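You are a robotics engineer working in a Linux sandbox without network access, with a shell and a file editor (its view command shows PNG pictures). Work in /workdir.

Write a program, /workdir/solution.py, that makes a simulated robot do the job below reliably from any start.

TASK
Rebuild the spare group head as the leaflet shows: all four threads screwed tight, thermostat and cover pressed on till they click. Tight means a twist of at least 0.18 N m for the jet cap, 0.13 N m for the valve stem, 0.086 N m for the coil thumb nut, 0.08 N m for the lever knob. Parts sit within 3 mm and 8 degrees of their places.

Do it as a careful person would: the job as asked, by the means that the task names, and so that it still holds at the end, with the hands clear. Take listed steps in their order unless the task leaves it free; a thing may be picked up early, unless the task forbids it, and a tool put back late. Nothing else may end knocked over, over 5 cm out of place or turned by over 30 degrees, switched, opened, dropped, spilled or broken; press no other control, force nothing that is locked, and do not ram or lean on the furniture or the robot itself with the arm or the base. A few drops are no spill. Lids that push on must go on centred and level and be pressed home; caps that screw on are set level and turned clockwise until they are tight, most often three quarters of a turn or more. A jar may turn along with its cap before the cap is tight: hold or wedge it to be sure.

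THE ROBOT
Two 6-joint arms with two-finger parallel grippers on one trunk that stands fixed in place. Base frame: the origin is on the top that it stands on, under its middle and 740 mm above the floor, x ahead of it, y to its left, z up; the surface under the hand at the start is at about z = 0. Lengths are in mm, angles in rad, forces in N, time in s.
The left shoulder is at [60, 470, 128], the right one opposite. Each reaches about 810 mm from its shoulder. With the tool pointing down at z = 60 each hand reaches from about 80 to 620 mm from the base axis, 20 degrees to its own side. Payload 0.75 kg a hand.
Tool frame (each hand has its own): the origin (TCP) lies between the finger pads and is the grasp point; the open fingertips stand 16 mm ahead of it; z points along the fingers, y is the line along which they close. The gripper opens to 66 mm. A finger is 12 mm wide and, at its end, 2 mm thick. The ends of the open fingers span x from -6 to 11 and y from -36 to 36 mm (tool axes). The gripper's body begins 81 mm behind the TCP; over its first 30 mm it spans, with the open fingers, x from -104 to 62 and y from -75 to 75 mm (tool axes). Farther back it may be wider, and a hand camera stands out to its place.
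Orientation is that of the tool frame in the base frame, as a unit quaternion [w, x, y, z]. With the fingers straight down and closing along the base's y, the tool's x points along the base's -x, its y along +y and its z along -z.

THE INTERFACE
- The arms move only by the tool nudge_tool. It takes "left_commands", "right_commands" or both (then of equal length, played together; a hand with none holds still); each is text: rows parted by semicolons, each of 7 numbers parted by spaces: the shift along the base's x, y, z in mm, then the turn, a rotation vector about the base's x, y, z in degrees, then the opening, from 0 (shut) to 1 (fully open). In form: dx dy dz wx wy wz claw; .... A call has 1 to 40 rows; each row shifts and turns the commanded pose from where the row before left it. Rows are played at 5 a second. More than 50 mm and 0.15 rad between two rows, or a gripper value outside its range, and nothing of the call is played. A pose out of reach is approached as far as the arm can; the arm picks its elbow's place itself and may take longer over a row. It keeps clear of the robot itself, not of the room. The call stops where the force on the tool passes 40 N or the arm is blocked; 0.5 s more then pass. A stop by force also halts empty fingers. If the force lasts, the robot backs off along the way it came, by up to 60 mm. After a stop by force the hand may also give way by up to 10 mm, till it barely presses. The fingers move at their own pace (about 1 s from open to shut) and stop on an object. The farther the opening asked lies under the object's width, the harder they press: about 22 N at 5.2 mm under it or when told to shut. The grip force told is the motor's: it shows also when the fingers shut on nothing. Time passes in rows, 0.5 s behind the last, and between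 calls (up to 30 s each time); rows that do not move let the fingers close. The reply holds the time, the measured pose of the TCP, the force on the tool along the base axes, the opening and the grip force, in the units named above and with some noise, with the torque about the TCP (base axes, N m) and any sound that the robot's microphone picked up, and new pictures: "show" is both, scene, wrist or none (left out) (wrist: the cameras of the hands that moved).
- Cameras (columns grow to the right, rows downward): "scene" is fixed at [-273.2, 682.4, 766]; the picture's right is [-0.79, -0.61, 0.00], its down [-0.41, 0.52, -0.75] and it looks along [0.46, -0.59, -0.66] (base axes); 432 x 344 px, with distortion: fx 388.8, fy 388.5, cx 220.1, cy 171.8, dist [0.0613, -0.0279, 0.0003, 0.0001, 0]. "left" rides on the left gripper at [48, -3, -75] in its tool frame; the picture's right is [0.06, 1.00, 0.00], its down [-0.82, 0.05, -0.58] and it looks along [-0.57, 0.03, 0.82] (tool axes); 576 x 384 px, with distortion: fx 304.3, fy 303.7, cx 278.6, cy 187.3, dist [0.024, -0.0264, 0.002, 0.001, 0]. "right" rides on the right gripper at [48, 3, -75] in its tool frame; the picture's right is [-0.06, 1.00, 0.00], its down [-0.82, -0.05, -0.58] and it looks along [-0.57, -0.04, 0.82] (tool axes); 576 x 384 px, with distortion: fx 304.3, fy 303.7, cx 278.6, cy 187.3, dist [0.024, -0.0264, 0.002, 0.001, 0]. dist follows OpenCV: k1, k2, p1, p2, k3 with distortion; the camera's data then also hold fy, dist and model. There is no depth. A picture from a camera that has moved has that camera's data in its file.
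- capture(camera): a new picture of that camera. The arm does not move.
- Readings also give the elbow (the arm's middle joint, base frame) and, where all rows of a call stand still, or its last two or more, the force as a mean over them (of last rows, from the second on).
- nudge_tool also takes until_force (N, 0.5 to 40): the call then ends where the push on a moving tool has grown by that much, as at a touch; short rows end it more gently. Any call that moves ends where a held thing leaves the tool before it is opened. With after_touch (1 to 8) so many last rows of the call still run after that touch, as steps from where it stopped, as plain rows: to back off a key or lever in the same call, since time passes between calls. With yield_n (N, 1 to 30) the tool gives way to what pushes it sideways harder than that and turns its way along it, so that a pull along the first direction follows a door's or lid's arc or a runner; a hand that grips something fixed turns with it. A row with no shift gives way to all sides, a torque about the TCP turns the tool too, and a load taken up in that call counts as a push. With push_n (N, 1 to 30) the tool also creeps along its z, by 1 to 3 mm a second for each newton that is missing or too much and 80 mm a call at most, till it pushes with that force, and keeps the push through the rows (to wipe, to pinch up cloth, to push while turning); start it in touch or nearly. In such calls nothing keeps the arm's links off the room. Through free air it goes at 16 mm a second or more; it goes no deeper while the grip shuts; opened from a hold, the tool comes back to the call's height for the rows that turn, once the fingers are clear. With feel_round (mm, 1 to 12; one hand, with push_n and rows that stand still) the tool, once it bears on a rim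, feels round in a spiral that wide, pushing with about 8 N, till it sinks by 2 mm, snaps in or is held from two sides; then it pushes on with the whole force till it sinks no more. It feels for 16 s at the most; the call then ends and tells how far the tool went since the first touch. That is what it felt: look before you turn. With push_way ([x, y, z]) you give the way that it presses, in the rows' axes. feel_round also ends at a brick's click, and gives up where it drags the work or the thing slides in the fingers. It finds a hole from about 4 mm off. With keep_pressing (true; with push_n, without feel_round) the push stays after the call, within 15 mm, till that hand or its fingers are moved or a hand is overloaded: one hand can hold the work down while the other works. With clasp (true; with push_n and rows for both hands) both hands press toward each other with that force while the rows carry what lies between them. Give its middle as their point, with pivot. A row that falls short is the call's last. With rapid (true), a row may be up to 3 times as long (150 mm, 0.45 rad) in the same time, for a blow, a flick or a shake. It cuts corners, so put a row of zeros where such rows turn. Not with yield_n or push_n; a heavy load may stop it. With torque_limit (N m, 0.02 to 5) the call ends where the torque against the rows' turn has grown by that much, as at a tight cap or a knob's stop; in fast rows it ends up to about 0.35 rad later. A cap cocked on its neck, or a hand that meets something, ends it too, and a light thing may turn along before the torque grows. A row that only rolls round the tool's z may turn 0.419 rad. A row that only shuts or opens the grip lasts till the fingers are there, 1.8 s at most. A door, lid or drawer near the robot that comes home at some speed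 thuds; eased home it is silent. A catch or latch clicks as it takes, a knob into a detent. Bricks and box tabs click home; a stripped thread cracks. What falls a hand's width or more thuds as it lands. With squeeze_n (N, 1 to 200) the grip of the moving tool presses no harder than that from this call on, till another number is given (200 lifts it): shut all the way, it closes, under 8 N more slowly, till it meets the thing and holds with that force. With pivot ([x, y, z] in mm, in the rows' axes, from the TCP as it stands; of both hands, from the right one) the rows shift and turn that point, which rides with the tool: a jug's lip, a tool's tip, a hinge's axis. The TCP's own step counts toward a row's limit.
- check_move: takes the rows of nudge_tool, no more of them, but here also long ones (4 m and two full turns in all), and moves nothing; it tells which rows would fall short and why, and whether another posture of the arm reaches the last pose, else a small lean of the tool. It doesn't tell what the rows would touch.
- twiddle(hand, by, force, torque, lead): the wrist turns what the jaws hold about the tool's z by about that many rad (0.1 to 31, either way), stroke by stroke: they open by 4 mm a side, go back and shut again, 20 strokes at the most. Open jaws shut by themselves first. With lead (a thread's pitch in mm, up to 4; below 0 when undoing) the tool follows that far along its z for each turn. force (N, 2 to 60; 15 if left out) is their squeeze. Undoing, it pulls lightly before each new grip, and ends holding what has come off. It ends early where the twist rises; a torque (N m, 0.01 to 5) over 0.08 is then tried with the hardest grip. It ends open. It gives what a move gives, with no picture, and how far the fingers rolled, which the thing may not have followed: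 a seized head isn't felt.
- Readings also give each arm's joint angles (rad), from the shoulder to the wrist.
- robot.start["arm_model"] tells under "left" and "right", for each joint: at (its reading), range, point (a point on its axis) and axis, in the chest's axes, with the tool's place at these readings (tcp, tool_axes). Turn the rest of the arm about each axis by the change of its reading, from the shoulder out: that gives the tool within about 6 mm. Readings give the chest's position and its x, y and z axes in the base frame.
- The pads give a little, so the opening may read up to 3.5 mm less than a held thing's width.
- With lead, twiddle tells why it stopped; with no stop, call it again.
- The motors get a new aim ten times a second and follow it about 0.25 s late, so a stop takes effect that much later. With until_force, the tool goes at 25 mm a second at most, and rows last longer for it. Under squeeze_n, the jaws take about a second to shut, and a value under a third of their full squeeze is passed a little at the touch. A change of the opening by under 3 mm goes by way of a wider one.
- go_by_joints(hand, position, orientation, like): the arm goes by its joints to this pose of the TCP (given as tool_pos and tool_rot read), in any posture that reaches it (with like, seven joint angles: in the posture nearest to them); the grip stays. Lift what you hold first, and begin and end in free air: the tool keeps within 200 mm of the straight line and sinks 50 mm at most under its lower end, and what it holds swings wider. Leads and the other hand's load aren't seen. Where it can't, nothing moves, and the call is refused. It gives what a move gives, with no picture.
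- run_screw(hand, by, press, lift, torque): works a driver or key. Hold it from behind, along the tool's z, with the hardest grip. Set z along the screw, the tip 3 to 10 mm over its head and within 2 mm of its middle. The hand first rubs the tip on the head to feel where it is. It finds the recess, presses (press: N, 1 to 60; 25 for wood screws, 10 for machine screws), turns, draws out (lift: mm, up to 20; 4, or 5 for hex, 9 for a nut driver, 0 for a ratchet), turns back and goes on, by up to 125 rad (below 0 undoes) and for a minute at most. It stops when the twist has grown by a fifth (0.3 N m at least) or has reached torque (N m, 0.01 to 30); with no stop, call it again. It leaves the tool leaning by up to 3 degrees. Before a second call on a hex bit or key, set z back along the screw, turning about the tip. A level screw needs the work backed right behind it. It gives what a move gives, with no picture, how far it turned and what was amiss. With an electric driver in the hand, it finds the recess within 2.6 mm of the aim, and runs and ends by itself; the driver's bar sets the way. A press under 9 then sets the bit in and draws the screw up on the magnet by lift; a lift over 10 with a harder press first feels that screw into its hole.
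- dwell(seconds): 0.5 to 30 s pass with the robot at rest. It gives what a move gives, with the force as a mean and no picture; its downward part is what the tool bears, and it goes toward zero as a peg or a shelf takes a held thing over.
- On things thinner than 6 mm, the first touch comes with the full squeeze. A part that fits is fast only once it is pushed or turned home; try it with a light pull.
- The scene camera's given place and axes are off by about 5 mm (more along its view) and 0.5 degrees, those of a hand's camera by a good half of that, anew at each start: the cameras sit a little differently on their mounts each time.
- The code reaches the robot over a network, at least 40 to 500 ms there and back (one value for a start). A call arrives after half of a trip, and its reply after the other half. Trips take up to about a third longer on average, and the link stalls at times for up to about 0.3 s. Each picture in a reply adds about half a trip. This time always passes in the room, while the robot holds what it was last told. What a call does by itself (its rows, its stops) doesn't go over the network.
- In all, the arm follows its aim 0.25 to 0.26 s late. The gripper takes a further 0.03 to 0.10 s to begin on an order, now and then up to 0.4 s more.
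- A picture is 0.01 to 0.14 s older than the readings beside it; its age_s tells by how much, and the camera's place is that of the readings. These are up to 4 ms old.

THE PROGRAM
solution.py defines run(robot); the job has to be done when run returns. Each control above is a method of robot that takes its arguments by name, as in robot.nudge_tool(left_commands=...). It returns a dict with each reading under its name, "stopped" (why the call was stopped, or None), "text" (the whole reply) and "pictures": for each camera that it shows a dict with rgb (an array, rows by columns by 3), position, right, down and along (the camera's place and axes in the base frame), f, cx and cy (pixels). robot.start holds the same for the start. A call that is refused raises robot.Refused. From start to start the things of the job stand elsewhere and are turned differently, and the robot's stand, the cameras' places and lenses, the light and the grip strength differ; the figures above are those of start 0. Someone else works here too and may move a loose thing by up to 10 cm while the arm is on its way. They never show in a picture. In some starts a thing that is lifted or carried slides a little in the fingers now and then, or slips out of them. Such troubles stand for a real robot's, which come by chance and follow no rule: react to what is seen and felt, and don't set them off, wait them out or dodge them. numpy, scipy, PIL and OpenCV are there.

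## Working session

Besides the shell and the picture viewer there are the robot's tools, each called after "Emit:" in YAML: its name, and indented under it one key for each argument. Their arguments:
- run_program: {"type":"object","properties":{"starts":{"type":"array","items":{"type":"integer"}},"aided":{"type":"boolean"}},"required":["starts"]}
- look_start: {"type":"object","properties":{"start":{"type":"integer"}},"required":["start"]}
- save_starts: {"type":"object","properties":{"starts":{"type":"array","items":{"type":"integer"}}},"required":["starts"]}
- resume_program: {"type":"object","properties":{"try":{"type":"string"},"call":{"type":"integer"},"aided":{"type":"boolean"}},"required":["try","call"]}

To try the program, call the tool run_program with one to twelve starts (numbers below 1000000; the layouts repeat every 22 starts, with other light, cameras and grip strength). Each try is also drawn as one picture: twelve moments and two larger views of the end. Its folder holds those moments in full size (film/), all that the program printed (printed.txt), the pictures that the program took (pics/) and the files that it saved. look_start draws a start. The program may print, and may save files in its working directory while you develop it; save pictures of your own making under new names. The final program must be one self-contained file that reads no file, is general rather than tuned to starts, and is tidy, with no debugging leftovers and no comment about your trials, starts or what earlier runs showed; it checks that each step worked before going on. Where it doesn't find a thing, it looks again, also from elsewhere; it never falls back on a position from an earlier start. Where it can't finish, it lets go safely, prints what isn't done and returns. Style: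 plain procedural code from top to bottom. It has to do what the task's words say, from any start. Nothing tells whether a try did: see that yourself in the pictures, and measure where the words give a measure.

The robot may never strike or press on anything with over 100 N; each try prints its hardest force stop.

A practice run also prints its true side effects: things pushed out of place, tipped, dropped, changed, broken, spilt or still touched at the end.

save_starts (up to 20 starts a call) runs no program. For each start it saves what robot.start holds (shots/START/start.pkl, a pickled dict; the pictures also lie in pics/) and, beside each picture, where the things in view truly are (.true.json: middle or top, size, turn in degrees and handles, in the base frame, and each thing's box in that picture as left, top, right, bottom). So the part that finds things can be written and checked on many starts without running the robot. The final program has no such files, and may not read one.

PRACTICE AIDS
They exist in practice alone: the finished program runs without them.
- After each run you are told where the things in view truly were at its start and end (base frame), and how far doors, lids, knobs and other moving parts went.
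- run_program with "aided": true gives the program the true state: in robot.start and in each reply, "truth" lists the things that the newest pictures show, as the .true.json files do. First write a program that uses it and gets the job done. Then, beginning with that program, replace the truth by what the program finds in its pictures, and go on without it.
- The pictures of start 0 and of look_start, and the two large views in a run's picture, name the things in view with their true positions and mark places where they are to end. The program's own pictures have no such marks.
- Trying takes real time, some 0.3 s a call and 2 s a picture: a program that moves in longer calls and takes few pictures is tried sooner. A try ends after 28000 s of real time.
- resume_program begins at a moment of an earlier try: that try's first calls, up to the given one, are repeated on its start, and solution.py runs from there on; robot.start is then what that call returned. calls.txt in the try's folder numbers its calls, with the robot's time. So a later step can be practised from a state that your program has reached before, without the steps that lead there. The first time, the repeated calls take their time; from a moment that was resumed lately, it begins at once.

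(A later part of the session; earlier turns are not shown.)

Emit:
run_program:
  starts: [56,57,58,59,60,61,62,63,66,67,68,69]
  aided: true

```text
start 56: the program ran to its end; ended at 838 s after 213 calls; force stops 0; side effects: none; picture: runs/024_start56/film.png
truly, at the start (base frame, mm): spare group head middle [165.0, 27.0, 50.0], turned -102.0 degrees; red seal middle [12.0, 239.0, 17.0], turned -90.0 degrees; red seal middle [12.0, 187.0, 17.0], turned -90.0 degrees; brass jet middle [12.0, 291.0, 19.0], turned -90.0 degrees; mesh strainer middle [12.0, 343.0, 16.0], turned -90.0 degrees; valve plunger middle [68.0, 291.0, 25.0], turned -90.0 degrees; valve spring middle [68.0, 239.0, 15.0], turned -90.0 degrees; heater cartridge middle [124.0, 343.0, 27.0], turned -90.0 degrees; heater cartridge middle [124.0, 291.0, 27.0], turned -90.0 degrees; temperature probe middle [124.0, 239.0, 28.0], turned -90.0 degrees; solenoid coil middle [190.0, 333.0, 24.0], turned -90.0 degrees; thick washer middle [190.0, 270.0, 17.0], turned -90.0 degrees; chrome jacket middle [221.0, -249.0, 48.0], turned -94.0 degrees; jet cap middle [68.0, 343.0, 23.0], turned -90.0 degrees; valve stem middle [68.0, 187.0, 38.0], turned -90.0 degrees; safety thermostat middle [124.0, 187.0, 18.0], turned -90.0 degrees
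truly, at the end (base frame, mm): spare group head middle [165.0, 27.0, 50.0], turned -102.0 degrees; red seal middle [12.0, 241.0, 17.0], turned -90.0 degrees; red seal middle [11.0, 189.0, 17.0], turned -89.0 degrees; brass jet middle [12.0, 293.0, 19.0], turned -90.0 degrees; mesh strainer middle [12.0, 345.0, 16.0], turned -90.0 degrees; valve plunger middle [68.0, 293.0, 25.0], turned -90.0 degrees; valve spring middle [68.0, 241.0, 15.0], turned -90.0 degrees; heater cartridge middle [124.0, 345.0, 27.0], turned -90.0 degrees; heater cartridge middle [203.0, 21.0, 82.0], turned -115.0 degrees; temperature probe middle [135.0, 68.0, 83.0], turned -102.0 degrees; solenoid coil middle [190.0, 335.0, 24.0], turned -90.0 degrees; thick washer middle [190.0, 272.0, 17.0], turned -90.0 degrees; chrome jacket middle [221.0, -249.0, 48.0], turned -94.0 degrees; jet cap middle [68.0, 345.0, 23.0], turned -90.0 degrees; valve stem middle [68.0, 189.0, 38.0], turned -90.0 degrees; safety thermostat middle [-5.0, 209.0, 18.0], turned -130.0 degrees
first heater: dropped on purpose
thermostat: dropped on purpose
probe: dropped on purpose

start 57: the program ran to its end; ended at 1190 s after 356 calls; force stops 0; side effects: none; picture: runs/024_start57/film.png
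truly, at the start (base frame, mm): spare group head middle [157.0, -18.0, 50.0], turned -96.0 degrees; red seal middle [14.0, 235.0, 17.0], turned -89.0 degrees; red seal middle [16.0, 183.0, 17.0], turned -89.0 degrees; brass jet middle [13.0, 287.0, 19.0], turned -89.0 degrees; mesh strainer middle [12.0, 339.0, 16.0], turned -89.0 degrees; valve plunger middle [69.0, 288.0, 25.0], turned -89.0 degrees; valve spring middle [70.0, 236.0, 15.0], turned -89.0 degrees; heater cartridge middle [124.0, 341.0, 27.0], turned -89.0 degrees; heater cartridge middle [125.0, 289.0, 27.0], turned -89.0 degrees; temperature probe middle [126.0, 237.0, 28.0], turned -89.0 degrees; solenoid coil middle [191.0, 333.0, 24.0], turned -89.0 degrees; thick washer middle [192.0, 270.0, 17.0], turned -89.0 degrees; chrome jacket middle [220.0, -245.0, 48.0], turned -90.0 degrees; jet cap middle [68.0, 340.0, 23.0], turned -89.0 degrees; valve stem middle [72.0, 184.0, 38.0], turned -89.0 degrees; safety thermostat middle [128.0, 185.0, 18.0], turned -89.0 degrees
truly, at the end (base frame, mm): spare group head middle [157.0, -18.0, 50.0], turned -96.0 degrees; red seal middle [14.0, 235.0, 17.0], turned -89.0 degrees; red seal middle [15.0, 183.0, 17.0], turned -89.0 degrees; brass jet middle [13.0, 287.0, 19.0], turned -89.0 degrees; mesh strainer middle [12.0, 339.0, 16.0], turned -89.0 degrees; valve plunger middle [69.0, 288.0, 25.0], turned -89.0 degrees; valve spring middle [70.0, 236.0, 15.0], turned -89.0 degrees; heater cartridge middle [124.0, 341.0, 27.0], turned -89.0 degrees; heater cartridge middle [125.0, 289.0, 27.0], turned -89.0 degrees; temperature probe middle [126.0, 237.0, 28.0], turned -89.0 degrees; solenoid coil middle [162.0, 26.0, 96.0], turned -96.0 degrees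; thick washer middle [163.0, 25.0, 114.0], turned -173.0 degrees; chrome jacket middle [220.0, -245.0, 48.0], turned -90.0 degrees; jet cap middle [68.0, 340.0, 23.0], turned -89.0 degrees; valve stem middle [162.0, 25.0, 96.0], turned -25.0 degrees; safety thermostat middle [127.0, 185.0, 18.0], turned -89.0 degrees
valve stem: dropped on purpose
coil: dropped on purpose
washer: dropped on purpose
lever knob: dropped on purpose

start 58: the program ran to its end; ended at 608 s after 221 calls; force stops 0; side effects: none; picture: runs/024_start58/film.png
truly, at the start (base frame, mm): spare group head middle [167.0, -13.0, 50.0], turned -82.0 degrees; red seal middle [12.0, 239.0, 17.0], turned -90.0 degrees; red seal middle [12.0, 187.0, 17.0], turned -90.0 degrees; brass jet middle [12.0, 291.0, 19.0], turned -90.0 degrees; mesh strainer middle [12.0, 343.0, 16.0], turned -90.0 degrees; valve plunger middle [68.0, 291.0, 25.0], turned -90.0 degrees; valve spring middle [68.0, 239.0, 15.0], turned -90.0 degrees; heater cartridge middle [124.0, 343.0, 27.0], turned -90.0 degrees; heater cartridge middle [124.0, 291.0, 27.0], turned -90.0 degrees; temperature probe middle [124.0, 239.0, 28.0], turned -90.0 degrees; solenoid coil middle [190.0, 333.0, 24.0], turned -90.0 degrees; thick washer middle [190.0, 270.0, 17.0], turned -90.0 degrees; chrome jacket middle [224.0, -258.0, 48.0], turned -93.0 degrees; jet cap middle [68.0, 343.0, 23.0], turned -90.0 degrees; valve stem middle [68.0, 187.0, 38.0], turned -90.0 degrees; safety thermostat middle [124.0, 187.0, 18.0], turned -90.0 degrees
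truly, at the end (base frame, mm): spare group head middle [167.0, -13.0, 50.0], turned -82.0 degrees; red seal middle [12.0, 239.0, 17.0], turned -90.0 degrees; red seal middle [12.0, 187.0, 17.0], turned -90.0 degrees; brass jet middle [12.0, 291.0, 19.0], turned -90.0 degrees; mesh strainer middle [12.0, 343.0, 16.0], turned -90.0 degrees; valve plunger middle [68.0, 291.0, 25.0], turned -90.0 degrees; valve spring middle [68.0, 239.0, 15.0], turned -90.0 degrees; heater cartridge middle [124.0, 343.0, 27.0], turned -90.0 degrees; heater cartridge middle [124.0, 291.0, 27.0], turned -90.0 degrees; temperature probe middle [124.0, 239.0, 28.0], turned -90.0 degrees; solenoid coil middle [190.0, 333.0, 24.0], turned -90.0 degrees; thick washer middle [190.0, 270.0, 17.0], turned -90.0 degrees; chrome jacket middle [164.0, 6.0, 90.0], turned -89.0 degrees; jet cap middle [68.0, 343.0, 23.0], turned -90.0 degrees; valve stem middle [68.0, 187.0, 38.0], turned -90.0 degrees; safety thermostat middle [124.0, 187.0, 18.0], turned -90.0 degrees
jacket: dropped on purpose
lever knob: dropped on purpose
cover: dropped on purpose

start 59: the program ran to its end; ended at 1091 s after 423 calls; force stops 0; side effects: none; picture: runs/024_start59/film.png
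truly, at the start (base frame, mm): spare group head middle [165.0, 11.0, 50.0], turned -84.0 degrees; red seal middle [12.0, 239.0, 17.0], turned -90.0 degrees; red seal middle [12.0, 187.0, 17.0], turned -90.0 degrees; brass jet middle [12.0, 291.0, 19.0], turned -90.0 degrees; mesh strainer middle [12.0, 343.0, 16.0], turned -90.0 degrees; valve plunger middle [68.0, 291.0, 25.0], turned -90.0 degrees; valve spring middle [68.0, 239.0, 15.0], turned -90.0 degrees; heater cartridge middle [124.0, 343.0, 27.0], turned -90.0 degrees; heater cartridge middle [124.0, 291.0, 27.0], turned -90.0 degrees; temperature probe middle [124.0, 239.0, 28.0], turned -90.0 degrees; solenoid coil middle [190.0, 333.0, 24.0], turned -90.0 degrees; thick washer middle [190.0, 270.0, 17.0], turned -90.0 degrees; chrome jacket middle [220.0, -252.0, 48.0], turned -92.0 degrees; jet cap middle [68.0, 343.0, 23.0], turned -90.0 degrees; valve stem middle [68.0, 187.0, 38.0], turned -90.0 degrees; safety thermostat middle [124.0, 187.0, 18.0], turned -90.0 degrees
truly, at the end (base frame, mm): spare group head middle [165.0, 11.0, 50.0], turned -84.0 degrees; red seal middle [12.0, 241.0, 17.0], turned -90.0 degrees; red seal middle [11.0, 189.0, 17.0], turned -90.0 degrees; mesh strainer middle [166.0, 0.0, 92.0], turned 7.0 degrees; valve plunger middle [160.0, 54.0, 79.0], turned -82.0 degrees; heater cartridge middle [124.0, 344.0, 27.0], turned -90.0 degrees; heater cartridge middle [124.0, 292.0, 27.0], turned -90.0 degrees; temperature probe middle [124.0, 240.0, 28.0], turned -90.0 degrees; solenoid coil middle [190.0, 334.0, 24.0], turned -90.0 degrees; thick washer middle [190.0, 271.0, 17.0], turned -90.0 degrees; chrome jacket middle [220.0, -252.0, 48.0], turned -92.0 degrees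; jet cap middle [68.0, 344.0, 23.0], turned -90.0 degrees; valve stem middle [67.0, 188.0, 38.0], turned -90.0 degrees; safety thermostat middle [170.0, 222.0, 16.0], turned 9.0 degrees; coil thumb nut middle [189.0, 211.0, 14.0], turned -90.0 degrees; group cover middle [63.0, -234.0, 25.0], turned -92.0 degrees
strainer: dropped on purpose
strainer: the strainer does not enter its place
spring: dropped on purpose
thermostat: dropped on purpose

start 60: the program ran to its end; ended at 624 s after 222 calls; force stops 0; side effects: none; picture: runs/024_start60/film.png
truly, at the start (base frame, mm): spare group head middle [169.0, 29.0, 50.0], turned -85.0 degrees; red seal middle [12.0, 239.0, 17.0], turned -90.0 degrees; red seal middle [12.0, 187.0, 17.0], turned -90.0 degrees; brass jet middle [12.0, 291.0, 19.0], turned -90.0 degrees; mesh strainer middle [12.0, 343.0, 16.0], turned -90.0 degrees; valve plunger middle [68.0, 291.0, 25.0], turned -90.0 degrees; heater cartridge middle [124.0, 343.0, 27.0], turned -90.0 degrees; heater cartridge middle [124.0, 291.0, 27.0], turned -90.0 degrees; temperature probe middle [124.0, 239.0, 28.0], turned -90.0 degrees; solenoid coil middle [190.0, 333.0, 24.0], turned -90.0 degrees; thick washer middle [190.0, 270.0, 17.0], turned -90.0 degrees; chrome jacket middle [221.0, -249.0, 48.0], turned -90.0 degrees; jet cap middle [68.0, 343.0, 23.0], turned -90.0 degrees; valve stem middle [68.0, 187.0, 38.0], turned -90.0 degrees; safety thermostat middle [124.0, 187.0, 18.0], turned -90.0 degrees; coil thumb nut middle [190.0, 210.0, 14.0], turned -90.0 degrees
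truly, at the end (base frame, mm): spare group head middle [169.0, 29.0, 50.0], turned -85.0 degrees; red seal middle [12.0, 240.0, 17.0], turned -90.0 degrees; red seal middle [12.0, 188.0, 17.0], turned -90.0 degrees; valve plunger middle [68.0, 291.0, 25.0], turned -90.0 degrees; valve spring middle [68.0, 239.0, 15.0], turned -90.0 degrees; heater cartridge middle [124.0, 343.0, 27.0], turned -90.0 degrees; heater cartridge middle [124.0, 291.0, 27.0], turned -90.0 degrees; temperature probe middle [124.0, 239.0, 28.0], turned -90.0 degrees; solenoid coil middle [190.0, 333.0, 24.0], turned -90.0 degrees; thick washer middle [190.0, 270.0, 17.0], turned -90.0 degrees; chrome jacket middle [221.0, -249.0, 48.0], turned -90.0 degrees; jet cap middle [170.0, 18.0, 79.0], turned -127.0 degrees; valve stem middle [68.0, 187.0, 38.0], turned -90.0 degrees; safety thermostat middle [124.0, 187.0, 18.0], turned -90.0 degrees; coil thumb nut middle [190.0, 210.0, 14.0], turned -90.0 degrees; group cover middle [63.0, -235.0, 25.0], turned -90.0 degrees
jet: dropped on purpose
strainer: dropped on purpose
jet cap: dropped on purpose

start 61: the program ran to its end; ended at 834 s after 251 calls; force stops 0; side effects: none; picture: runs/024_start61/film.png
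truly, at the start (base frame, mm): spare group head middle [161.0, 31.0, 50.0], turned -89.0 degrees; red seal middle [15.0, 237.0, 17.0], turned -91.0 degrees; red seal middle [15.0, 185.0, 17.0], turned -91.0 degrees; brass jet middle [16.0, 289.0, 19.0], turned -91.0 degrees; mesh strainer middle [17.0, 341.0, 16.0], turned -91.0 degrees; valve plunger middle [72.0, 289.0, 25.0], turned -91.0 degrees; valve spring middle [71.0, 237.0, 15.0], turned -91.0 degrees; heater cartridge middle [129.0, 340.0, 27.0], turned -91.0 degrees; heater cartridge middle [128.0, 288.0, 27.0], turned -91.0 degrees; temperature probe middle [127.0, 236.0, 28.0], turned -91.0 degrees; solenoid coil middle [195.0, 329.0, 24.0], turned -91.0 degrees; thick washer middle [194.0, 266.0, 17.0], turned -91.0 degrees; chrome jacket middle [226.0, -255.0, 48.0], turned -93.0 degrees; jet cap middle [73.0, 341.0, 23.0], turned -91.0 degrees; valve stem middle [71.0, 185.0, 38.0], turned -91.0 degrees; safety thermostat middle [127.0, 184.0, 18.0], turned -91.0 degrees
truly, at the end (base frame, mm): spare group head middle [161.0, 31.0, 50.0], turned -89.0 degrees; red seal middle [15.0, 239.0, 17.0], turned -91.0 degrees; red seal middle [14.0, 187.0, 17.0], turned -91.0 degrees; brass jet middle [16.0, 291.0, 19.0], turned -91.0 degrees; mesh strainer middle [17.0, 343.0, 16.0], turned -91.0 degrees; heater cartridge middle [129.0, 341.0, 27.0], turned -91.0 degrees; heater cartridge middle [128.0, 289.0, 27.0], turned -91.0 degrees; temperature probe middle [127.0, 237.0, 28.0], turned -91.0 degrees; solenoid coil middle [195.0, 330.0, 24.0], turned -91.0 degrees; thick washer middle [194.0, 267.0, 17.0], turned -91.0 degrees; chrome jacket middle [226.0, -255.0, 48.0], turned -93.0 degrees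; jet cap middle [73.0, 342.0, 23.0], turned -91.0 degrees; valve stem middle [161.0, 75.0, 96.0], turned -28.0 degrees; safety thermostat middle [126.0, 185.0, 18.0], turned -91.0 degrees; coil thumb nut middle [193.0, 207.0, 14.0], turned -91.0 degrees; group cover middle [69.0, -231.0, 25.0], turned -93.0 degrees
plunger: dropped on purpose
spring: dropped on purpose
spring: the spring does not show in its place
valve stem: dropped on purpose

start 62: the program ran to its end; ended at 1176 s after 359 calls; force stops 0; side effects: none; picture: runs/024_start62/film.png
truly, at the start (base frame, mm): spare group head middle [166.0, 16.0, 50.0], turned -97.0 degrees; red seal middle [12.0, 239.0, 17.0], turned -90.0 degrees; red seal middle [12.0, 187.0, 17.0], turned -90.0 degrees; brass jet middle [12.0, 291.0, 19.0], turned -90.0 degrees; mesh strainer middle [12.0, 343.0, 16.0], turned -90.0 degrees; valve plunger middle [68.0, 291.0, 25.0], turned -90.0 degrees; valve spring middle [68.0, 239.0, 15.0], turned -90.0 degrees; heater cartridge middle [124.0, 343.0, 27.0], turned -90.0 degrees; heater cartridge middle [124.0, 291.0, 27.0], turned -90.0 degrees; temperature probe middle [124.0, 239.0, 28.0], turned -90.0 degrees; solenoid coil middle [190.0, 333.0, 24.0], turned -90.0 degrees; thick washer middle [190.0, 270.0, 17.0], turned -90.0 degrees; chrome jacket middle [212.0, -247.0, 48.0], turned -91.0 degrees; jet cap middle [68.0, 343.0, 23.0], turned -90.0 degrees; valve stem middle [68.0, 187.0, 38.0], turned -90.0 degrees; safety thermostat middle [124.0, 187.0, 18.0], turned -90.0 degrees
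truly, at the end (base frame, mm): spare group head middle [166.0, 16.0, 50.0], turned -97.0 degrees; red seal middle [12.0, 239.0, 17.0], turned -90.0 degrees; red seal middle [12.0, 187.0, 17.0], turned -90.0 degrees; brass jet middle [12.0, 292.0, 19.0], turned -90.0 degrees; mesh strainer middle [12.0, 344.0, 16.0], turned -90.0 degrees; valve plunger middle [68.0, 291.0, 25.0], turned -90.0 degrees; valve spring middle [68.0, 239.0, 15.0], turned -90.0 degrees; heater cartridge middle [124.0, 343.0, 27.0], turned -90.0 degrees; heater cartridge middle [204.0, 13.0, 82.0], turned -101.0 degrees; temperature probe middle [132.0, 54.0, 83.0], turned 130.0 degrees; solenoid coil middle [190.0, 333.0, 24.0], turned -90.0 degrees; thick washer middle [190.0, 270.0, 17.0], turned -90.0 degrees; chrome jacket middle [212.0, -247.0, 48.0], turned -91.0 degrees; jet cap middle [68.0, 344.0, 23.0], turned -90.0 degrees; valve stem middle [68.0, 187.0, 38.0], turned -90.0 degrees; safety thermostat middle [129.0, 22.0, 72.0], turned -38.0 degrees
first heater: dropped on purpose
thermostat: dropped on purpose
probe: dropped on purpose
probe: the fingers did not get round the probe
probe: the fingers did not get round the probe

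start 63: the program ran to its end; ended at 1007 s after 337 calls; force stops 0; side effects: none; picture: runs/024_start63/film.png
truly, at the start (base frame, mm): spare group head middle [165.0, 8.0, 50.0], turned -97.0 degrees; red seal middle [12.0, 239.0, 17.0], turned -90.0 degrees; red seal middle [12.0, 187.0, 17.0], turned -90.0 degrees; brass jet middle [12.0, 291.0, 19.0], turned -90.0 degrees; mesh strainer middle [12.0, 343.0, 16.0], turned -90.0 degrees; valve plunger middle [68.0, 291.0, 25.0], turned -90.0 degrees; valve spring middle [68.0, 239.0, 15.0], turned -90.0 degrees; heater cartridge middle [124.0, 343.0, 27.0], turned -90.0 degrees; heater cartridge middle [124.0, 291.0, 27.0], turned -90.0 degrees; temperature probe middle [124.0, 239.0, 28.0], turned -90.0 degrees; solenoid coil middle [190.0, 333.0, 24.0], turned -90.0 degrees; thick washer middle [190.0, 270.0, 17.0], turned -90.0 degrees; chrome jacket middle [219.0, -252.0, 48.0], turned -94.0 degrees; jet cap middle [68.0, 343.0, 23.0], turned -90.0 degrees; valve stem middle [68.0, 187.0, 38.0], turned -90.0 degrees; safety thermostat middle [124.0, 187.0, 18.0], turned -90.0 degrees
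truly, at the end (base frame, mm): spare group head middle [165.0, 8.0, 50.0], turned -97.0 degrees; red seal middle [12.0, 240.0, 17.0], turned -90.0 degrees; red seal middle [12.0, 188.0, 17.0], turned -90.0 degrees; brass jet middle [12.0, 292.0, 19.0], turned -90.0 degrees; mesh strainer middle [11.0, 344.0, 16.0], turned -90.0 degrees; valve plunger middle [68.0, 293.0, 25.0], turned -90.0 degrees; valve spring middle [68.0, 241.0, 15.0], turned -90.0 degrees; heater cartridge middle [123.0, 345.0, 27.0], turned -90.0 degrees; heater cartridge middle [124.0, 293.0, 27.0], turned -90.0 degrees; temperature probe middle [124.0, 241.0, 28.0], turned -90.0 degrees; solenoid coil middle [170.0, 52.0, 96.0], turned 83.0 degrees; thick washer middle [171.0, 52.0, 114.0], turned -99.0 degrees; chrome jacket middle [219.0, -252.0, 48.0], turned -94.0 degrees; jet cap middle [67.0, 345.0, 23.0], turned -90.0 degrees; valve stem middle [171.0, 52.0, 96.0], turned -120.0 degrees; safety thermostat middle [124.0, 189.0, 18.0], turned -90.0 degrees
valve stem: dropped on purpose
coil: dropped on purpose
washer: dropped on purpose
lever knob: dropped on purpose

start 66: the program ran to its end; ended at 1283 s after 400 calls; force stops 0; side effects: none; picture: runs/024_start66/film.png
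truly, at the start (base frame, mm): spare group head middle [143.0, 5.0, 50.0], turned -90.0 degrees; red seal middle [12.0, 239.0, 17.0], turned -90.0 degrees; red seal middle [12.0, 187.0, 17.0], turned -90.0 degrees; brass jet middle [12.0, 291.0, 19.0], turned -90.0 degrees; mesh strainer middle [12.0, 343.0, 16.0], turned -90.0 degrees; valve plunger middle [68.0, 291.0, 25.0], turned -90.0 degrees; valve spring middle [68.0, 239.0, 15.0], turned -90.0 degrees; heater cartridge middle [124.0, 343.0, 27.0], turned -90.0 degrees; heater cartridge middle [124.0, 291.0, 27.0], turned -90.0 degrees; temperature probe middle [124.0, 239.0, 28.0], turned -90.0 degrees; solenoid coil middle [190.0, 333.0, 24.0], turned -90.0 degrees; thick washer middle [190.0, 270.0, 17.0], turned -90.0 degrees; chrome jacket middle [220.0, -245.0, 48.0], turned -90.0 degrees; jet cap middle [68.0, 343.0, 23.0], turned -90.0 degrees; valve stem middle [68.0, 187.0, 38.0], turned -90.0 degrees; safety thermostat middle [124.0, 187.0, 18.0], turned -90.0 degrees
truly, at the end (base frame, mm): spare group head middle [143.0, 5.0, 50.0], turned -90.0 degrees; red seal middle [13.0, 240.0, 17.0], turned -90.0 degrees; red seal middle [12.0, 188.0, 17.0], turned -90.0 degrees; brass jet middle [108.0, 28.0, 67.0], turned -62.0 degrees; mesh strainer middle [143.0, -6.0, 82.0], turned -96.0 degrees; valve plunger middle [54.0, 250.0, 14.0], turned -80.0 degrees; valve spring middle [69.0, 239.0, 15.0], turned -89.0 degrees; heater cartridge middle [125.0, 344.0, 27.0], turned -90.0 degrees; heater cartridge middle [124.0, 292.0, 27.0], turned -96.0 degrees; temperature probe middle [125.0, 240.0, 28.0], turned -90.0 degrees; solenoid coil middle [191.0, 333.0, 24.0], turned -90.0 degrees;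 thick washer middle [191.0, 270.0, 17.0], turned -90.0 degrees; chrome jacket middle [220.0, -245.0, 48.0], turned -90.0 degrees; jet cap middle [50.0, 360.0, 21.0], turned -49.0 degrees; valve stem middle [68.0, 188.0, 38.0], turned -90.0 degrees; safety thermostat middle [124.0, 188.0, 18.0], turned -90.0 degrees
jet: dropped on purpose
strainer: dropped on purpose
strainer: the strainer does not show in its place
jet cap: dropped on purpose

start 67: the program ran to its end; ended at 1658 s after 436 calls; force stops 0; side effects: none; picture: runs/024_start67/film.png
truly, at the start (base frame, mm): spare group head middle [147.0, 15.0, 50.0], turned -81.0 degrees; red seal middle [12.0, 239.0, 17.0], turned -90.0 degrees; red seal middle [12.0, 187.0, 17.0], turned -90.0 degrees; mesh strainer middle [12.0, 343.0, 16.0], turned -90.0 degrees; valve plunger middle [68.0, 291.0, 25.0], turned -90.0 degrees; heater cartridge middle [124.0, 343.0, 27.0], turned -90.0 degrees; heater cartridge middle [124.0, 291.0, 27.0], turned -90.0 degrees; temperature probe middle [124.0, 239.0, 28.0], turned -90.0 degrees; solenoid coil middle [190.0, 333.0, 24.0], turned -90.0 degrees; thick washer middle [190.0, 270.0, 17.0], turned -90.0 degrees; chrome jacket middle [215.0, -245.0, 48.0], turned -94.0 degrees; jet cap middle [68.0, 343.0, 23.0], turned -90.0 degrees; valve stem middle [68.0, 187.0, 38.0], turned -90.0 degrees; safety thermostat middle [124.0, 187.0, 18.0], turned -90.0 degrees; coil thumb nut middle [190.0, 210.0, 14.0], turned -90.0 degrees; group cover middle [58.0, -220.0, 25.0], turned -94.0 degrees
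truly, at the end (base frame, mm): spare group head middle [147.0, 15.0, 50.0], turned -81.0 degrees; red seal middle [13.0, 245.0, 17.0], turned -90.0 degrees; red seal middle [13.0, 193.0, 17.0], turned -90.0 degrees; mesh strainer middle [13.0, 349.0, 16.0], turned -90.0 degrees; valve plunger middle [140.0, 59.0, 79.0], turned 24.0 degrees; valve spring middle [140.0, 58.0, 95.0], turned -60.0 degrees; heater cartridge middle [125.0, 349.0, 27.0], turned -90.0 degrees; heater cartridge middle [125.0, 297.0, 27.0], turned -90.0 degrees; temperature probe middle [125.0, 245.0, 28.0], turned -90.0 degrees; solenoid coil middle [191.0, 339.0, 24.0], turned -90.0 degrees; thick washer middle [191.0, 276.0, 17.0], turned -90.0 degrees; chrome jacket middle [215.0, -245.0, 48.0], turned -94.0 degrees; jet cap middle [69.0, 349.0, 23.0], turned -90.0 degrees; valve stem middle [260.0, 318.0, 19.0], turned -28.0 degrees; safety thermostat middle [125.0, 193.0, 18.0], turned -90.0 degrees; coil thumb nut middle [191.0, 216.0, 14.0], turned -90.0 degrees
plunger: dropped on purpose
plunger: it slipped out of the fingers
spring: dropped on purpose
valve stem: dropped on purpose
valve stem: it slipped out of the fingers
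valve stem: the fingers did not get round the valve stem
valve stem: the fingers did not get round the valve stem
valve stem: the fingers did not get round the valve stem
valve stem: it slipped out of the fingers

start 68: the program ran to its end; ended at 711 s after 209 calls; force stops 0; side effects: none; picture: runs/024_start68/film.png
truly, at the start (base frame, mm): spare group head middle [175.0, 12.0, 50.0], turned -85.0 degrees; red seal middle [12.0, 239.0, 17.0], turned -90.0 degrees; red seal middle [12.0, 187.0, 17.0], turned -90.0 degrees; mesh strainer middle [12.0, 343.0, 16.0], turned -90.0 degrees; heater cartridge middle [124.0, 343.0, 27.0], turned -90.0 degrees; heater cartridge middle [124.0, 291.0, 27.0], turned -90.0 degrees; solenoid coil middle [190.0, 333.0, 24.0], turned -90.0 degrees; thick washer middle [190.0, 270.0, 17.0], turned -90.0 degrees; chrome jacket middle [217.0, -240.0, 48.0], turned -91.0 degrees; jet cap middle [68.0, 343.0, 23.0], turned -90.0 degrees; valve stem middle [68.0, 187.0, 38.0], turned -90.0 degrees; safety thermostat middle [124.0, 187.0, 18.0], turned -90.0 degrees; coil thumb nut middle [190.0, 210.0, 14.0], turned -90.0 degrees; group cover middle [59.0, -225.0, 25.0], turned -91.0 degrees; lever knob middle [260.0, 210.0, 27.0], turned -90.0 degrees; group head parts board middle [140.0, 265.0, 11.0], turned -90.0 degrees
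truly, at the end (base frame, mm): spare group head middle [175.0, 12.0, 50.0], turned -85.0 degrees; red seal middle [12.0, 242.0, 17.0], turned -90.0 degrees; red seal middle [12.0, 190.0, 17.0], turned -90.0 degrees; mesh strainer middle [12.0, 346.0, 16.0], turned -90.0 degrees; heater cartridge middle [124.0, 346.0, 27.0], turned -90.0 degrees; heater cartridge middle [213.0, 18.0, 82.0], turned -85.0 degrees; temperature probe middle [134.0, 43.0, 83.0], turned -9.0 degrees; solenoid coil middle [190.0, 336.0, 24.0], turned -90.0 degrees; thick washer middle [190.0, 273.0, 17.0], turned -90.0 degrees; chrome jacket middle [217.0, -240.0, 48.0], turned -91.0 degrees; jet cap middle [68.0, 346.0, 23.0], turned -90.0 degrees; valve stem middle [68.0, 190.0, 38.0], turned -90.0 degrees; safety thermostat middle [138.0, 10.0, 72.0], turned -81.0 degrees; coil thumb nut middle [189.0, 213.0, 14.0], turned -90.0 degrees; group cover middle [59.0, -225.0, 25.0], turned -91.0 degrees; lever knob middle [259.0, 212.0, 27.0], turned -90.0 degrees
first heater: dropped on purpose
thermostat: dropped on purpose
probe: dropped on purpose

start 69: the program ran to its end; ended at 2536 s after 691 calls; force stops 0; side effects: none; picture: runs/024_start69/film.png
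truly, at the start (base frame, mm): spare group head middle [155.0, 22.0, 50.0], turned -88.0 degrees; red seal middle [12.0, 239.0, 17.0], turned -90.0 degrees; red seal middle [12.0, 187.0, 17.0], turned -90.0 degrees; mesh strainer middle [12.0, 343.0, 16.0], turned -90.0 degrees; heater cartridge middle [124.0, 343.0, 27.0], turned -90.0 degrees; heater cartridge middle [124.0, 291.0, 27.0], turned -90.0 degrees; solenoid coil middle [190.0, 333.0, 24.0], turned -90.0 degrees; thick washer middle [190.0, 270.0, 17.0], turned -90.0 degrees; chrome jacket middle [220.0, -245.0, 48.0], turned -90.0 degrees; jet cap middle [68.0, 343.0, 23.0], turned -90.0 degrees; valve stem middle [68.0, 187.0, 38.0], turned -90.0 degrees; safety thermostat middle [124.0, 187.0, 18.0], turned -90.0 degrees; coil thumb nut middle [190.0, 210.0, 14.0], turned -90.0 degrees; group cover middle [62.0, -231.0, 25.0], turned -90.0 degrees; lever knob middle [260.0, 210.0, 27.0], turned -90.0 degrees; green t-shirt middle [253.0, 633.0, 44.0]
truly, at the end (base frame, mm): spare group head middle [155.0, 21.0, 50.0], turned -88.0 degrees; red seal middle [12.0, 240.0, 17.0], turned -90.0 degrees; red seal middle [12.0, 188.0, 17.0], turned -90.0 degrees; mesh strainer middle [12.0, 344.0, 16.0], turned -90.0 degrees; valve spring middle [68.0, 240.0, 15.0], turned -90.0 degrees; heater cartridge middle [124.0, 344.0, 27.0], turned -90.0 degrees; heater cartridge middle [124.0, 292.0, 27.0], turned -90.0 degrees; temperature probe middle [124.0, 240.0, 28.0], turned -90.0 degrees; solenoid coil middle [166.0, 63.0, 84.0], turned -103.0 degrees; thick washer middle [137.0, 78.0, 64.0], turned -72.0 degrees; chrome jacket middle [220.0, -245.0, 48.0], turned -90.0 degrees; jet cap middle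 [68.0, 344.0, 23.0], turned -90.0 degrees; valve stem middle [233.0, 100.0, 17.0], turned 119.0 degrees; safety thermostat middle [124.0, 188.0, 18.0], turned -90.0 degrees; coil thumb nut middle [190.0, 212.0, 14.0], turned -90.0 degrees; group cover middle [62.0, -231.0, 25.0], turned -90.0 degrees
valve stem: dropped on purpose
valve stem: the valve stem does not show in its place
coil: dropped on purpose
coil: the coil does not show in its place
coil: it slipped out of the fingers
coil: the coil does not show in its place
coil: the coil does not show in its place
washer: dropped on purpose
washer: the washer does not show in its place
washer: the washer does not show in its place
washer: the washer does not show in its place
washer: the washer does not show in its place
lever knob: dropped on purpose
```

```bash
cd /workdir && python3 dv.py 024_start5{6,7,8,9} 024_start6{0,1,2,3,6,7,8,9}
```

```text
--- 024_start56
  g15 0 9 0 | DROP 7 of 14 | (2 miss) l far 0.22 [140,230,8]/3 | l near 0.31 [139,230,8]/2 T[143,230,27]/0 | g60 0 13 0 | DONE first heater t270
  g45 0 1 0 | DROP 9 of 14 | Unfinished: the thermostat is nowhere to be seen  call 98 t575
  g15 0 27 0 | DROP 6 of 11 | (2 miss) l far 0.36 [121,211,8]/0 | l near 0.42 [121,211,8]/0 T[124,209,28]/0 | g15 0 13 0 | DONE probe t834
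--- 024_start57
  g60 0 9 0 | DROP 6 of 11 | l far 0.38 [59,123,16]/100 | l near 0.40 [59,124,15]/99 T[69,97,11]/100 | gnone left 6 | g166 105 1 66 | SETDOWN | l far 0.25 [273,328,23]/100 | l near 0.38 [274,327,24]/99 T[259,303,19]/100 | g-180 50 7 -60 | DONE valve stem t424
  g0 0 1 -0 | DROP 12 of 18 | l far 0.42 [171,133,0]/0 | l near 0.50 [171,133,0]/0 T[170,134,16]/0 | g90 0 7 -0 | DONE coil t603
  g60 0 1 -0 | DROP 10 of 14 | l far 0.32 [174,122,0]/2 | l near 0.39 [174,122,0]/2 T[173,122,2]/0 | g150 0 7 -90 | DONE washer t756
  g15 22 1 0 | DROP 8 of 14 | l far 0.23 [140,94,17]/83 | l near 0.38 [132,96,11]/86 | gnone left 6 | g-29 60 1 66 | SETDOWN | l far 0.33 [266,319,19]/87 | l near 0.38 [266,319,18]/86 | g165 40 7 -30 | DONE lever knob t1186
--- 024_start58
  g180 0 9 -0 | DROP 9 of 15 | r far 0.15 [166,-168,6]/1 | r near 0.25 [165,-169,8]/1 T[168,-170,48]/0 | g180 0 7 0 | DONE jacket t192
  g90 22 1 -90 | DROP 9 of 21 | l far 0.43 [259,175,9]/0 | l near 0.45 [259,175,8]/0 | g75 22 7 -60 | DONE lever knob t453
  g165 12 1 0 | DROP 9 of 15 | r far 0.20 [97,-146,10]/1 | r near 0.23 [97,-146,11]/1 | g165 12 7 0 | DONE cover t603
--- 024_start59
  g-30 0 9 -0 | DONE jet t70
  g-30 12 1 0 | DROP 14 of 20 | l far 0.07 [131,138,0]/0 | l near 0.23 [131,138,-1]/1 T[140,140,8]/180 | g15 0 7 0 | the strainer does not enter its place  call 135 t306 | SETDOWN | l far 0.30 [133,138,0]/1 | l near 0.31 [133,138,-1]/2 T[142,140,8]/180 | g0 0 7 -0 | g0 0 1 0 | DONE strainer t569
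  g0 0 1 0 | DONE plunger t604
  g30 0 1 -0 | DROP 7 of 12 | (2 miss) l far 0.17 [92,170,8]/1 | l near 0.27 [92,170,8]/1 T[100,171,15]/0 | g45 0 14 0 | DONE spring t807
  g45 0 1 -0 | DROP 10 of 15 | (5 miss) l far 0.12 [366,102,10]/92 | l near 0.11 [367,123,12]/90 T[170,222,16]/90 | gnone left 23 | gnone left 0 | gnone right 0 | gnone right 0 | Unfinished: the thermostat is out of reach  call 353 t1084
--- 024_start60
  g-30 0 9 0 | DROP 7 of 18 | l far 0.23 [39,254,8]/1 | l near 0.38 [39,253,8]/0 T[34,254,19]/0 | g-30 0 7 0 | DONE jet t201
  g-15 12 1 -0 | DROP 9 of 20 | l far 0.26 [58,260,24]/179 | l near 0.31 [58,260,8]/1 T[53,261,16]/0 | g180 0 7 180 | DONE strainer t349
  g15 18 7 60 | DROP 9 of 19 | l far 0.19 [107,242,36]/178 | l near 0.40 [106,243,8]/1 T[101,243,23]/0 | g90 0 7 0 | DONE jet cap t620
--- 024_start61
  g15 0 9 0 | DROP 8 of 15 | (2 miss) l far 0.30 [106,205,8]/0 | l near 0.23 [106,205,8]/0 T[110,203,25]/0 | g15 0 13 -0 | DONE plunger t261
  g15 0 1 0 | DROP 6 of 11 | l far 0.13 [84,209,9]/2 | l near 0.16 [83,208,8]/2 T[88,207,15]/0 | g-45 0 7 0 | the spring does not show in its place  call 89 t404 | l far 0.15 [155,76,88]/2 | l near 0.18 [155,76,88]/2 T[161,75,95]/0 | DONE spring t464
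  g60 0 7 -0 | DROP 7 of 11 | l far 0.34 [92,138,25]/99 | l near 0.41 [92,138,25]/99 T[97,107,21]/100 | gnone left 6 | g179 120 1 50 | SETDOWN | l far 0.32 [271,326,23]/98 | l near 0.37 [271,325,23]/98 T[259,300,18]/99 | g-180 50 7 60 | DONE valve stem t830
--- 024_start62
  g15 0 9 0 | DROP 8 of 15 | (2 miss) l far 0.29 [149,201,7]/2 | l near 0.36 [150,201,8]/1 T[151,201,27]/0 | g15 0 13 -0 | DONE first heater t287
  g45 0 1 0 | DROP 9 of 15 | l far 0.13 [159,109,10]/6 | l near 0.24 [158,107,11]/1 T[160,106,20]/180 | g0 12 7 -0 | g15 0 1 0 | g15 0 1 0 | g15 0 1 0 | g15 0 1 0 | Unfinished: the thermostat does not go into its place  call 185 t641
  g15 0 1 0 | DROP 7 of 11 | l far 0.25 [78,139,10]/95 | l near 0.33 [78,139,7]/92 T[98,132,6]/90 | gnone left 6 | g165 90 1 67 | the fingers did not get round the probe  call 222 t794 | l far 0.28 [78,139,8]/93 | l near 0.33 [78,139,7]/91 T[98,132,6]/90 | gnone left 6 | g165 90 1 67 | the fingers did not get round the probe  call 247 t920 | l far 0.27 [78,139,8]/93 | l near 0.33 [78,139,7]/91 T[98,131,6]/90 | gnone left 6 | g166 90 1 67 | SETDOWN | l far 0.26 [267,317,14]/91 | l near 0.31 [267,317,14]/91 T[258,301,14]/90 | g-178 50 7 -60 | DONE probe t1170
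--- 024_start63
  g60 0 9 -0 | DROP 6 of 11 | l far 0.29 [85,162,9]/0 | l near 0.35 [85,162,8]/0 T[88,162,38]/0 | g45 0 7 -0 | DONE valve stem t270
  g0 0 1 0 | DROP 10 of 17 | l far 0.38 [174,123,15]/90 | l near 0.37 [174,123,15]/90 T[163,129,15]/90 | g180 50 7 -90 | DONE coil t440
  g45 0 1 0 | DROP 9 of 13 | l far 0.33 [178,167,8]/3 | l near 0.34 [178,167,8]/2 T[181,165,10]/0 | g60 0 7 0 | DONE washer t584
  g15 12 1 -0 | DROP 9 of 13 | (1 miss) l far 0.25 [213,162,10]/83 | l near 0.36 [213,163,8]/84 | gnone left 9 | g-179 90 1 -0 | SETDOWN | l far 0.42 [235,293,18]/85 | l near 0.46 [235,294,17]/84 | g2 40 7 -0 | DONE lever knob t1003
--- 024_start66
  g-30 0 9 0 | DROP 15 of 19 | r far 0.06 [113,30,66]/91 | l near 0.01 [114,31,66]/85 T[108,28,67]/90 | r far 0.08 [114,23,68]/92 | l near 0.04 [113,31,66]/86 T[108,28,67]/90 | l far 0.05 [83,22,23]/94 | l near 0.05 [71,50,12]/95 T[108,28,67]/90 | (1 miss) l far 0.05 [94,25,72]/94 | l near 0.09 [113,31,66]/92 T[108,28,67]/90 | r far 0.05 [367,-103,4]/91 | r near -0.10 [366,-104,6]/88 T[108,28,67]/90 | Unfinished: the jet is nowhere to be seen  call 71 t664
  g-15 12 44 -0 | DROP 16 of 20 | r far 0.32 [121,40,61]/1 | l near 0.29 [121,41,62]/1 T[126,42,70]/0 | g105 0 7 -0 | the strainer does not show in its place  call 114 t836 | r far 0.24 [140,-9,73]/1 | r near 0.28 [139,-9,73]/1 T[144,-8,82]/0 | g15 0 7 -0 | DONE strainer t962
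  g0 18 1 -60 | DROP 8 of 20 | (5 miss) l far 0.35 [61,368,22]/92 | l near 0.38 [60,368,21]/89 T[50,360,21]/89 | gnone left 41 | gnone left 100 | gnone right 0 | gnone right 63 | Unfinished: the jet cap is out of reach  call 186 t1274
--- 024_start67
  g0 0 9 -0 | DROP 10 of 15 | l far 0.23 [115,122,7]/95 | l near 0.32 [115,122,5]/90 T[133,130,6]/90 | g-179 45 7 -30 | it slipped out of the fingers  call 36 t171 | l far 0.32 [134,144,6]/90 | l near 0.31 [134,144,6]/89 T[122,147,6]/90 | gnone left 6 | g0 75 1 15 | SETDOWN | l far 0.10 [262,315,16]/99 | l near -0.01 [263,315,18]/103 T[254,304,14]/90 | l far 0.19 [260,319,14]/94 | l near 0.13 [259,318,15]/97 T[254,304,14]/90 | gnone left 12 | g-180 90 1 8 | SETDOWN | l far 0.10 [262,325,11]/89 | l near 0.08 [262,324,10]/87 T[254,312,14]/90 | l far 0.15 [260,326,15]/96 | l near 0.13 [260,326,15]/98 T[254,312,14]/90 | g-179 50 13 -30 | DONE plunger t714
  g-30 0 1 -0 | DROP 7 of 12 | l far 0.05 [137,60,73]/4 | l near 0.06 [137,59,74]/6 T[91,186,15]/0 | (2 miss) l far 0.19 [87,188,8]/2 | l near 0.23 [87,187,8]/2 T[91,186,15]/0 | g75 0 20 -0 | DONE spring t1020
  g-15 0 1 -0 | DROP 7 of 11 | l far 0.31 [69,131,13]/81 | l near 0.38 [69,131,13]/80 T[70,100,19]/79 | gnone left 6 | g-180 90 1 5 | SETDOWN | it slipped out of the fingers  call 202 t1162 | l far 0.32 [73,83,26]/98 | l near 0.35 [73,83,26]/99 T[77,52,21]/100 | gnone left 6 | g90 90 10 51 | the fingers did not get round the valve stem  call 226 t1281 | l far 0.31 [75,83,26]/99 | l near 0.35 [75,83,27]/101 T[79,52,21]/100 | gnone left 6 | g90 90 7 51 | the fingers did not get round the valve stem  call 251 t1403 | l far 0.33 [75,83,26]/99 | l near 0.34 [76,83,26]/100 T[79,52,21]/100 | gnone left 6 | g90 90 7 51 | the fingers did not get round the valve stem  call 277 t1526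 | l far 0.30 [76,83,26]/99 | l near 0.34 [76,83,27]/100 T[79,52,21]/100 | gnone left 6 | g90 90 4 51 | SETDOWN | it slipped out of the fingers  call 301 t1650 | Unfinished: the valve stem does not go into its place  call 301 t1650
--- 024_start68
  g15 0 9 -0 | DROP 8 of 15 | (2 miss) l far 0.31 [152,201,7]/2 | l near 0.37 [152,201,8]/2 T[154,203,27]/0 | g15 0 13 -0 | DONE first heater t266
  g45 0 1 0 | DROP 8 of 15 | l far 0.27 [129,114,2]/3 | l near 0.34 [129,113,1]/0 T[128,115,10]/0 | g30 0 7 0 | DONE thermostat t438
  g15 0 1 -0 | DROP 7 of 12 | l far 0.21 [128,178,15]/106 | l near 0.32 [128,178,17]/106 T[131,161,11]/105 | gnone left 6 | g-178 105 1 24 | SETDOWN | l far 0.32 [238,294,12]/87 | l near 0.31 [238,294,11]/84 T[256,303,14]/90 | g1 40 7 60 | DONE probe t706
--- 024_start69
  g60 0 9 0 | DROP 6 of 10 | l far 0.22 [91,149,12]/82 | l near 0.34 [90,149,12]/81 T[88,121,17]/81 | gnone left 6 | g-179 90 1 39 | SETDOWN | l far 0.40 [231,286,23]/99 | l near 0.44 [231,286,23]/99 T[252,304,18]/99 | g179 50 7 -90 | the valve stem does not show in its place  call 71 t344 | (3 miss) l far 0.08 [372,69,61]/178 | l near 0.09 [372,69,62]/178 T[180,60,91]/52 | (3 miss) l far 0.07 [369,69,58]/178 | l near 0.12 [370,69,57]/175 T[180,60,91]/52 | gnone left 28 | gnone left 0 | gnone right 0 | gnone right 0 | Unfinished: the valve stem is out of reach  call 107 t742
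  g0 0 1 0 | DROP 6 of 14 | l far 0.50 [186,307,8]/0 | l near 0.49 [186,307,8]/0 T[186,307,24]/0 | g0 0 7 -0 | the coil does not show in its place  call 151 t914 | l far 0.38 [129,124,23]/101 | l near 0.41 [152,145,17]/79 T[139,135,21]/79 | gnone left 6 | g180 90 1 31 | SETDOWN | it slipped out of the fingers  call 172 t1052 | l far 0.58 [243,293,23]/90 | l near 0.61 [243,294,23]/90 T[255,303,23]/90 | g0 40 7 90 | g0 0 1 0 | the coil does not show in its place  call 219 t1230 | l far 0.49 [157,20,77]/90 | l near 0.49 [157,20,78]/90 T[154,37,77]/90 | g180 50 7 -90 | the coil does not show in its place  call 246 t1374 | Unfinished: the coil does not go into its place  call 246 t1374
  g30 0 1 0 | DROP 8 of 13 | l far 0.32 [166,194,8]/4 | l near 0.41 [166,194,8]/2 T[165,195,10]/180 | g-60 0 7 -0 | the washer does not show in its place  call 289 t1529 | l far 0.13 [140,66,62]/9 | l near 0.37 [140,68,68]/35 T[137,69,70]/142 | gnone left 6 | g27 15 1 77 | SETDOWN | l far 0.45 [256,304,8]/2 | l near 0.48 [255,304,9]/1 T[255,304,10]/180 | g-15 0 7 0 | the washer does not show in its place  call 347 t1774 | l far 0.09 [254,109,11]/71 | l near 0.03 [259,113,16]/95 T[33,164,10]/0 | l far 0.09 [250,108,17]/76 | l near 0.04 [239,102,27]/80 T[33,164,10]/0 | l far 0.27 [36,163,8]/4 | l near 0.39 [35,163,9]/1 T[33,164,10]/0 | g45 0 20 0 | the washer does not show in its place  call 387 t2036 | l far 0.35 [139,56,62]/0 | l near 0.36 [139,55,62]/1 T[136,56,64]/0 | g-60 12 7 -0 | the washer does not show in its place  call 418 t2160 | Unfinished: the washer does not go into its place  call 418 t2160
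  g15 12 1 -0 | DROP 8 of 12 | l far 0.42 [289,113,10]/85 | l near 0.48 [289,112,10]/85 T[304,104,12]/85 | gnone left 6 | g-179 105 1 28 | SETDOWN | l far 0.45 [240,293,18]/84 | l near 0.49 [240,292,18]/84 T[254,304,20]/85 | g0 40 7 -30 | DONE lever knob t2532
```

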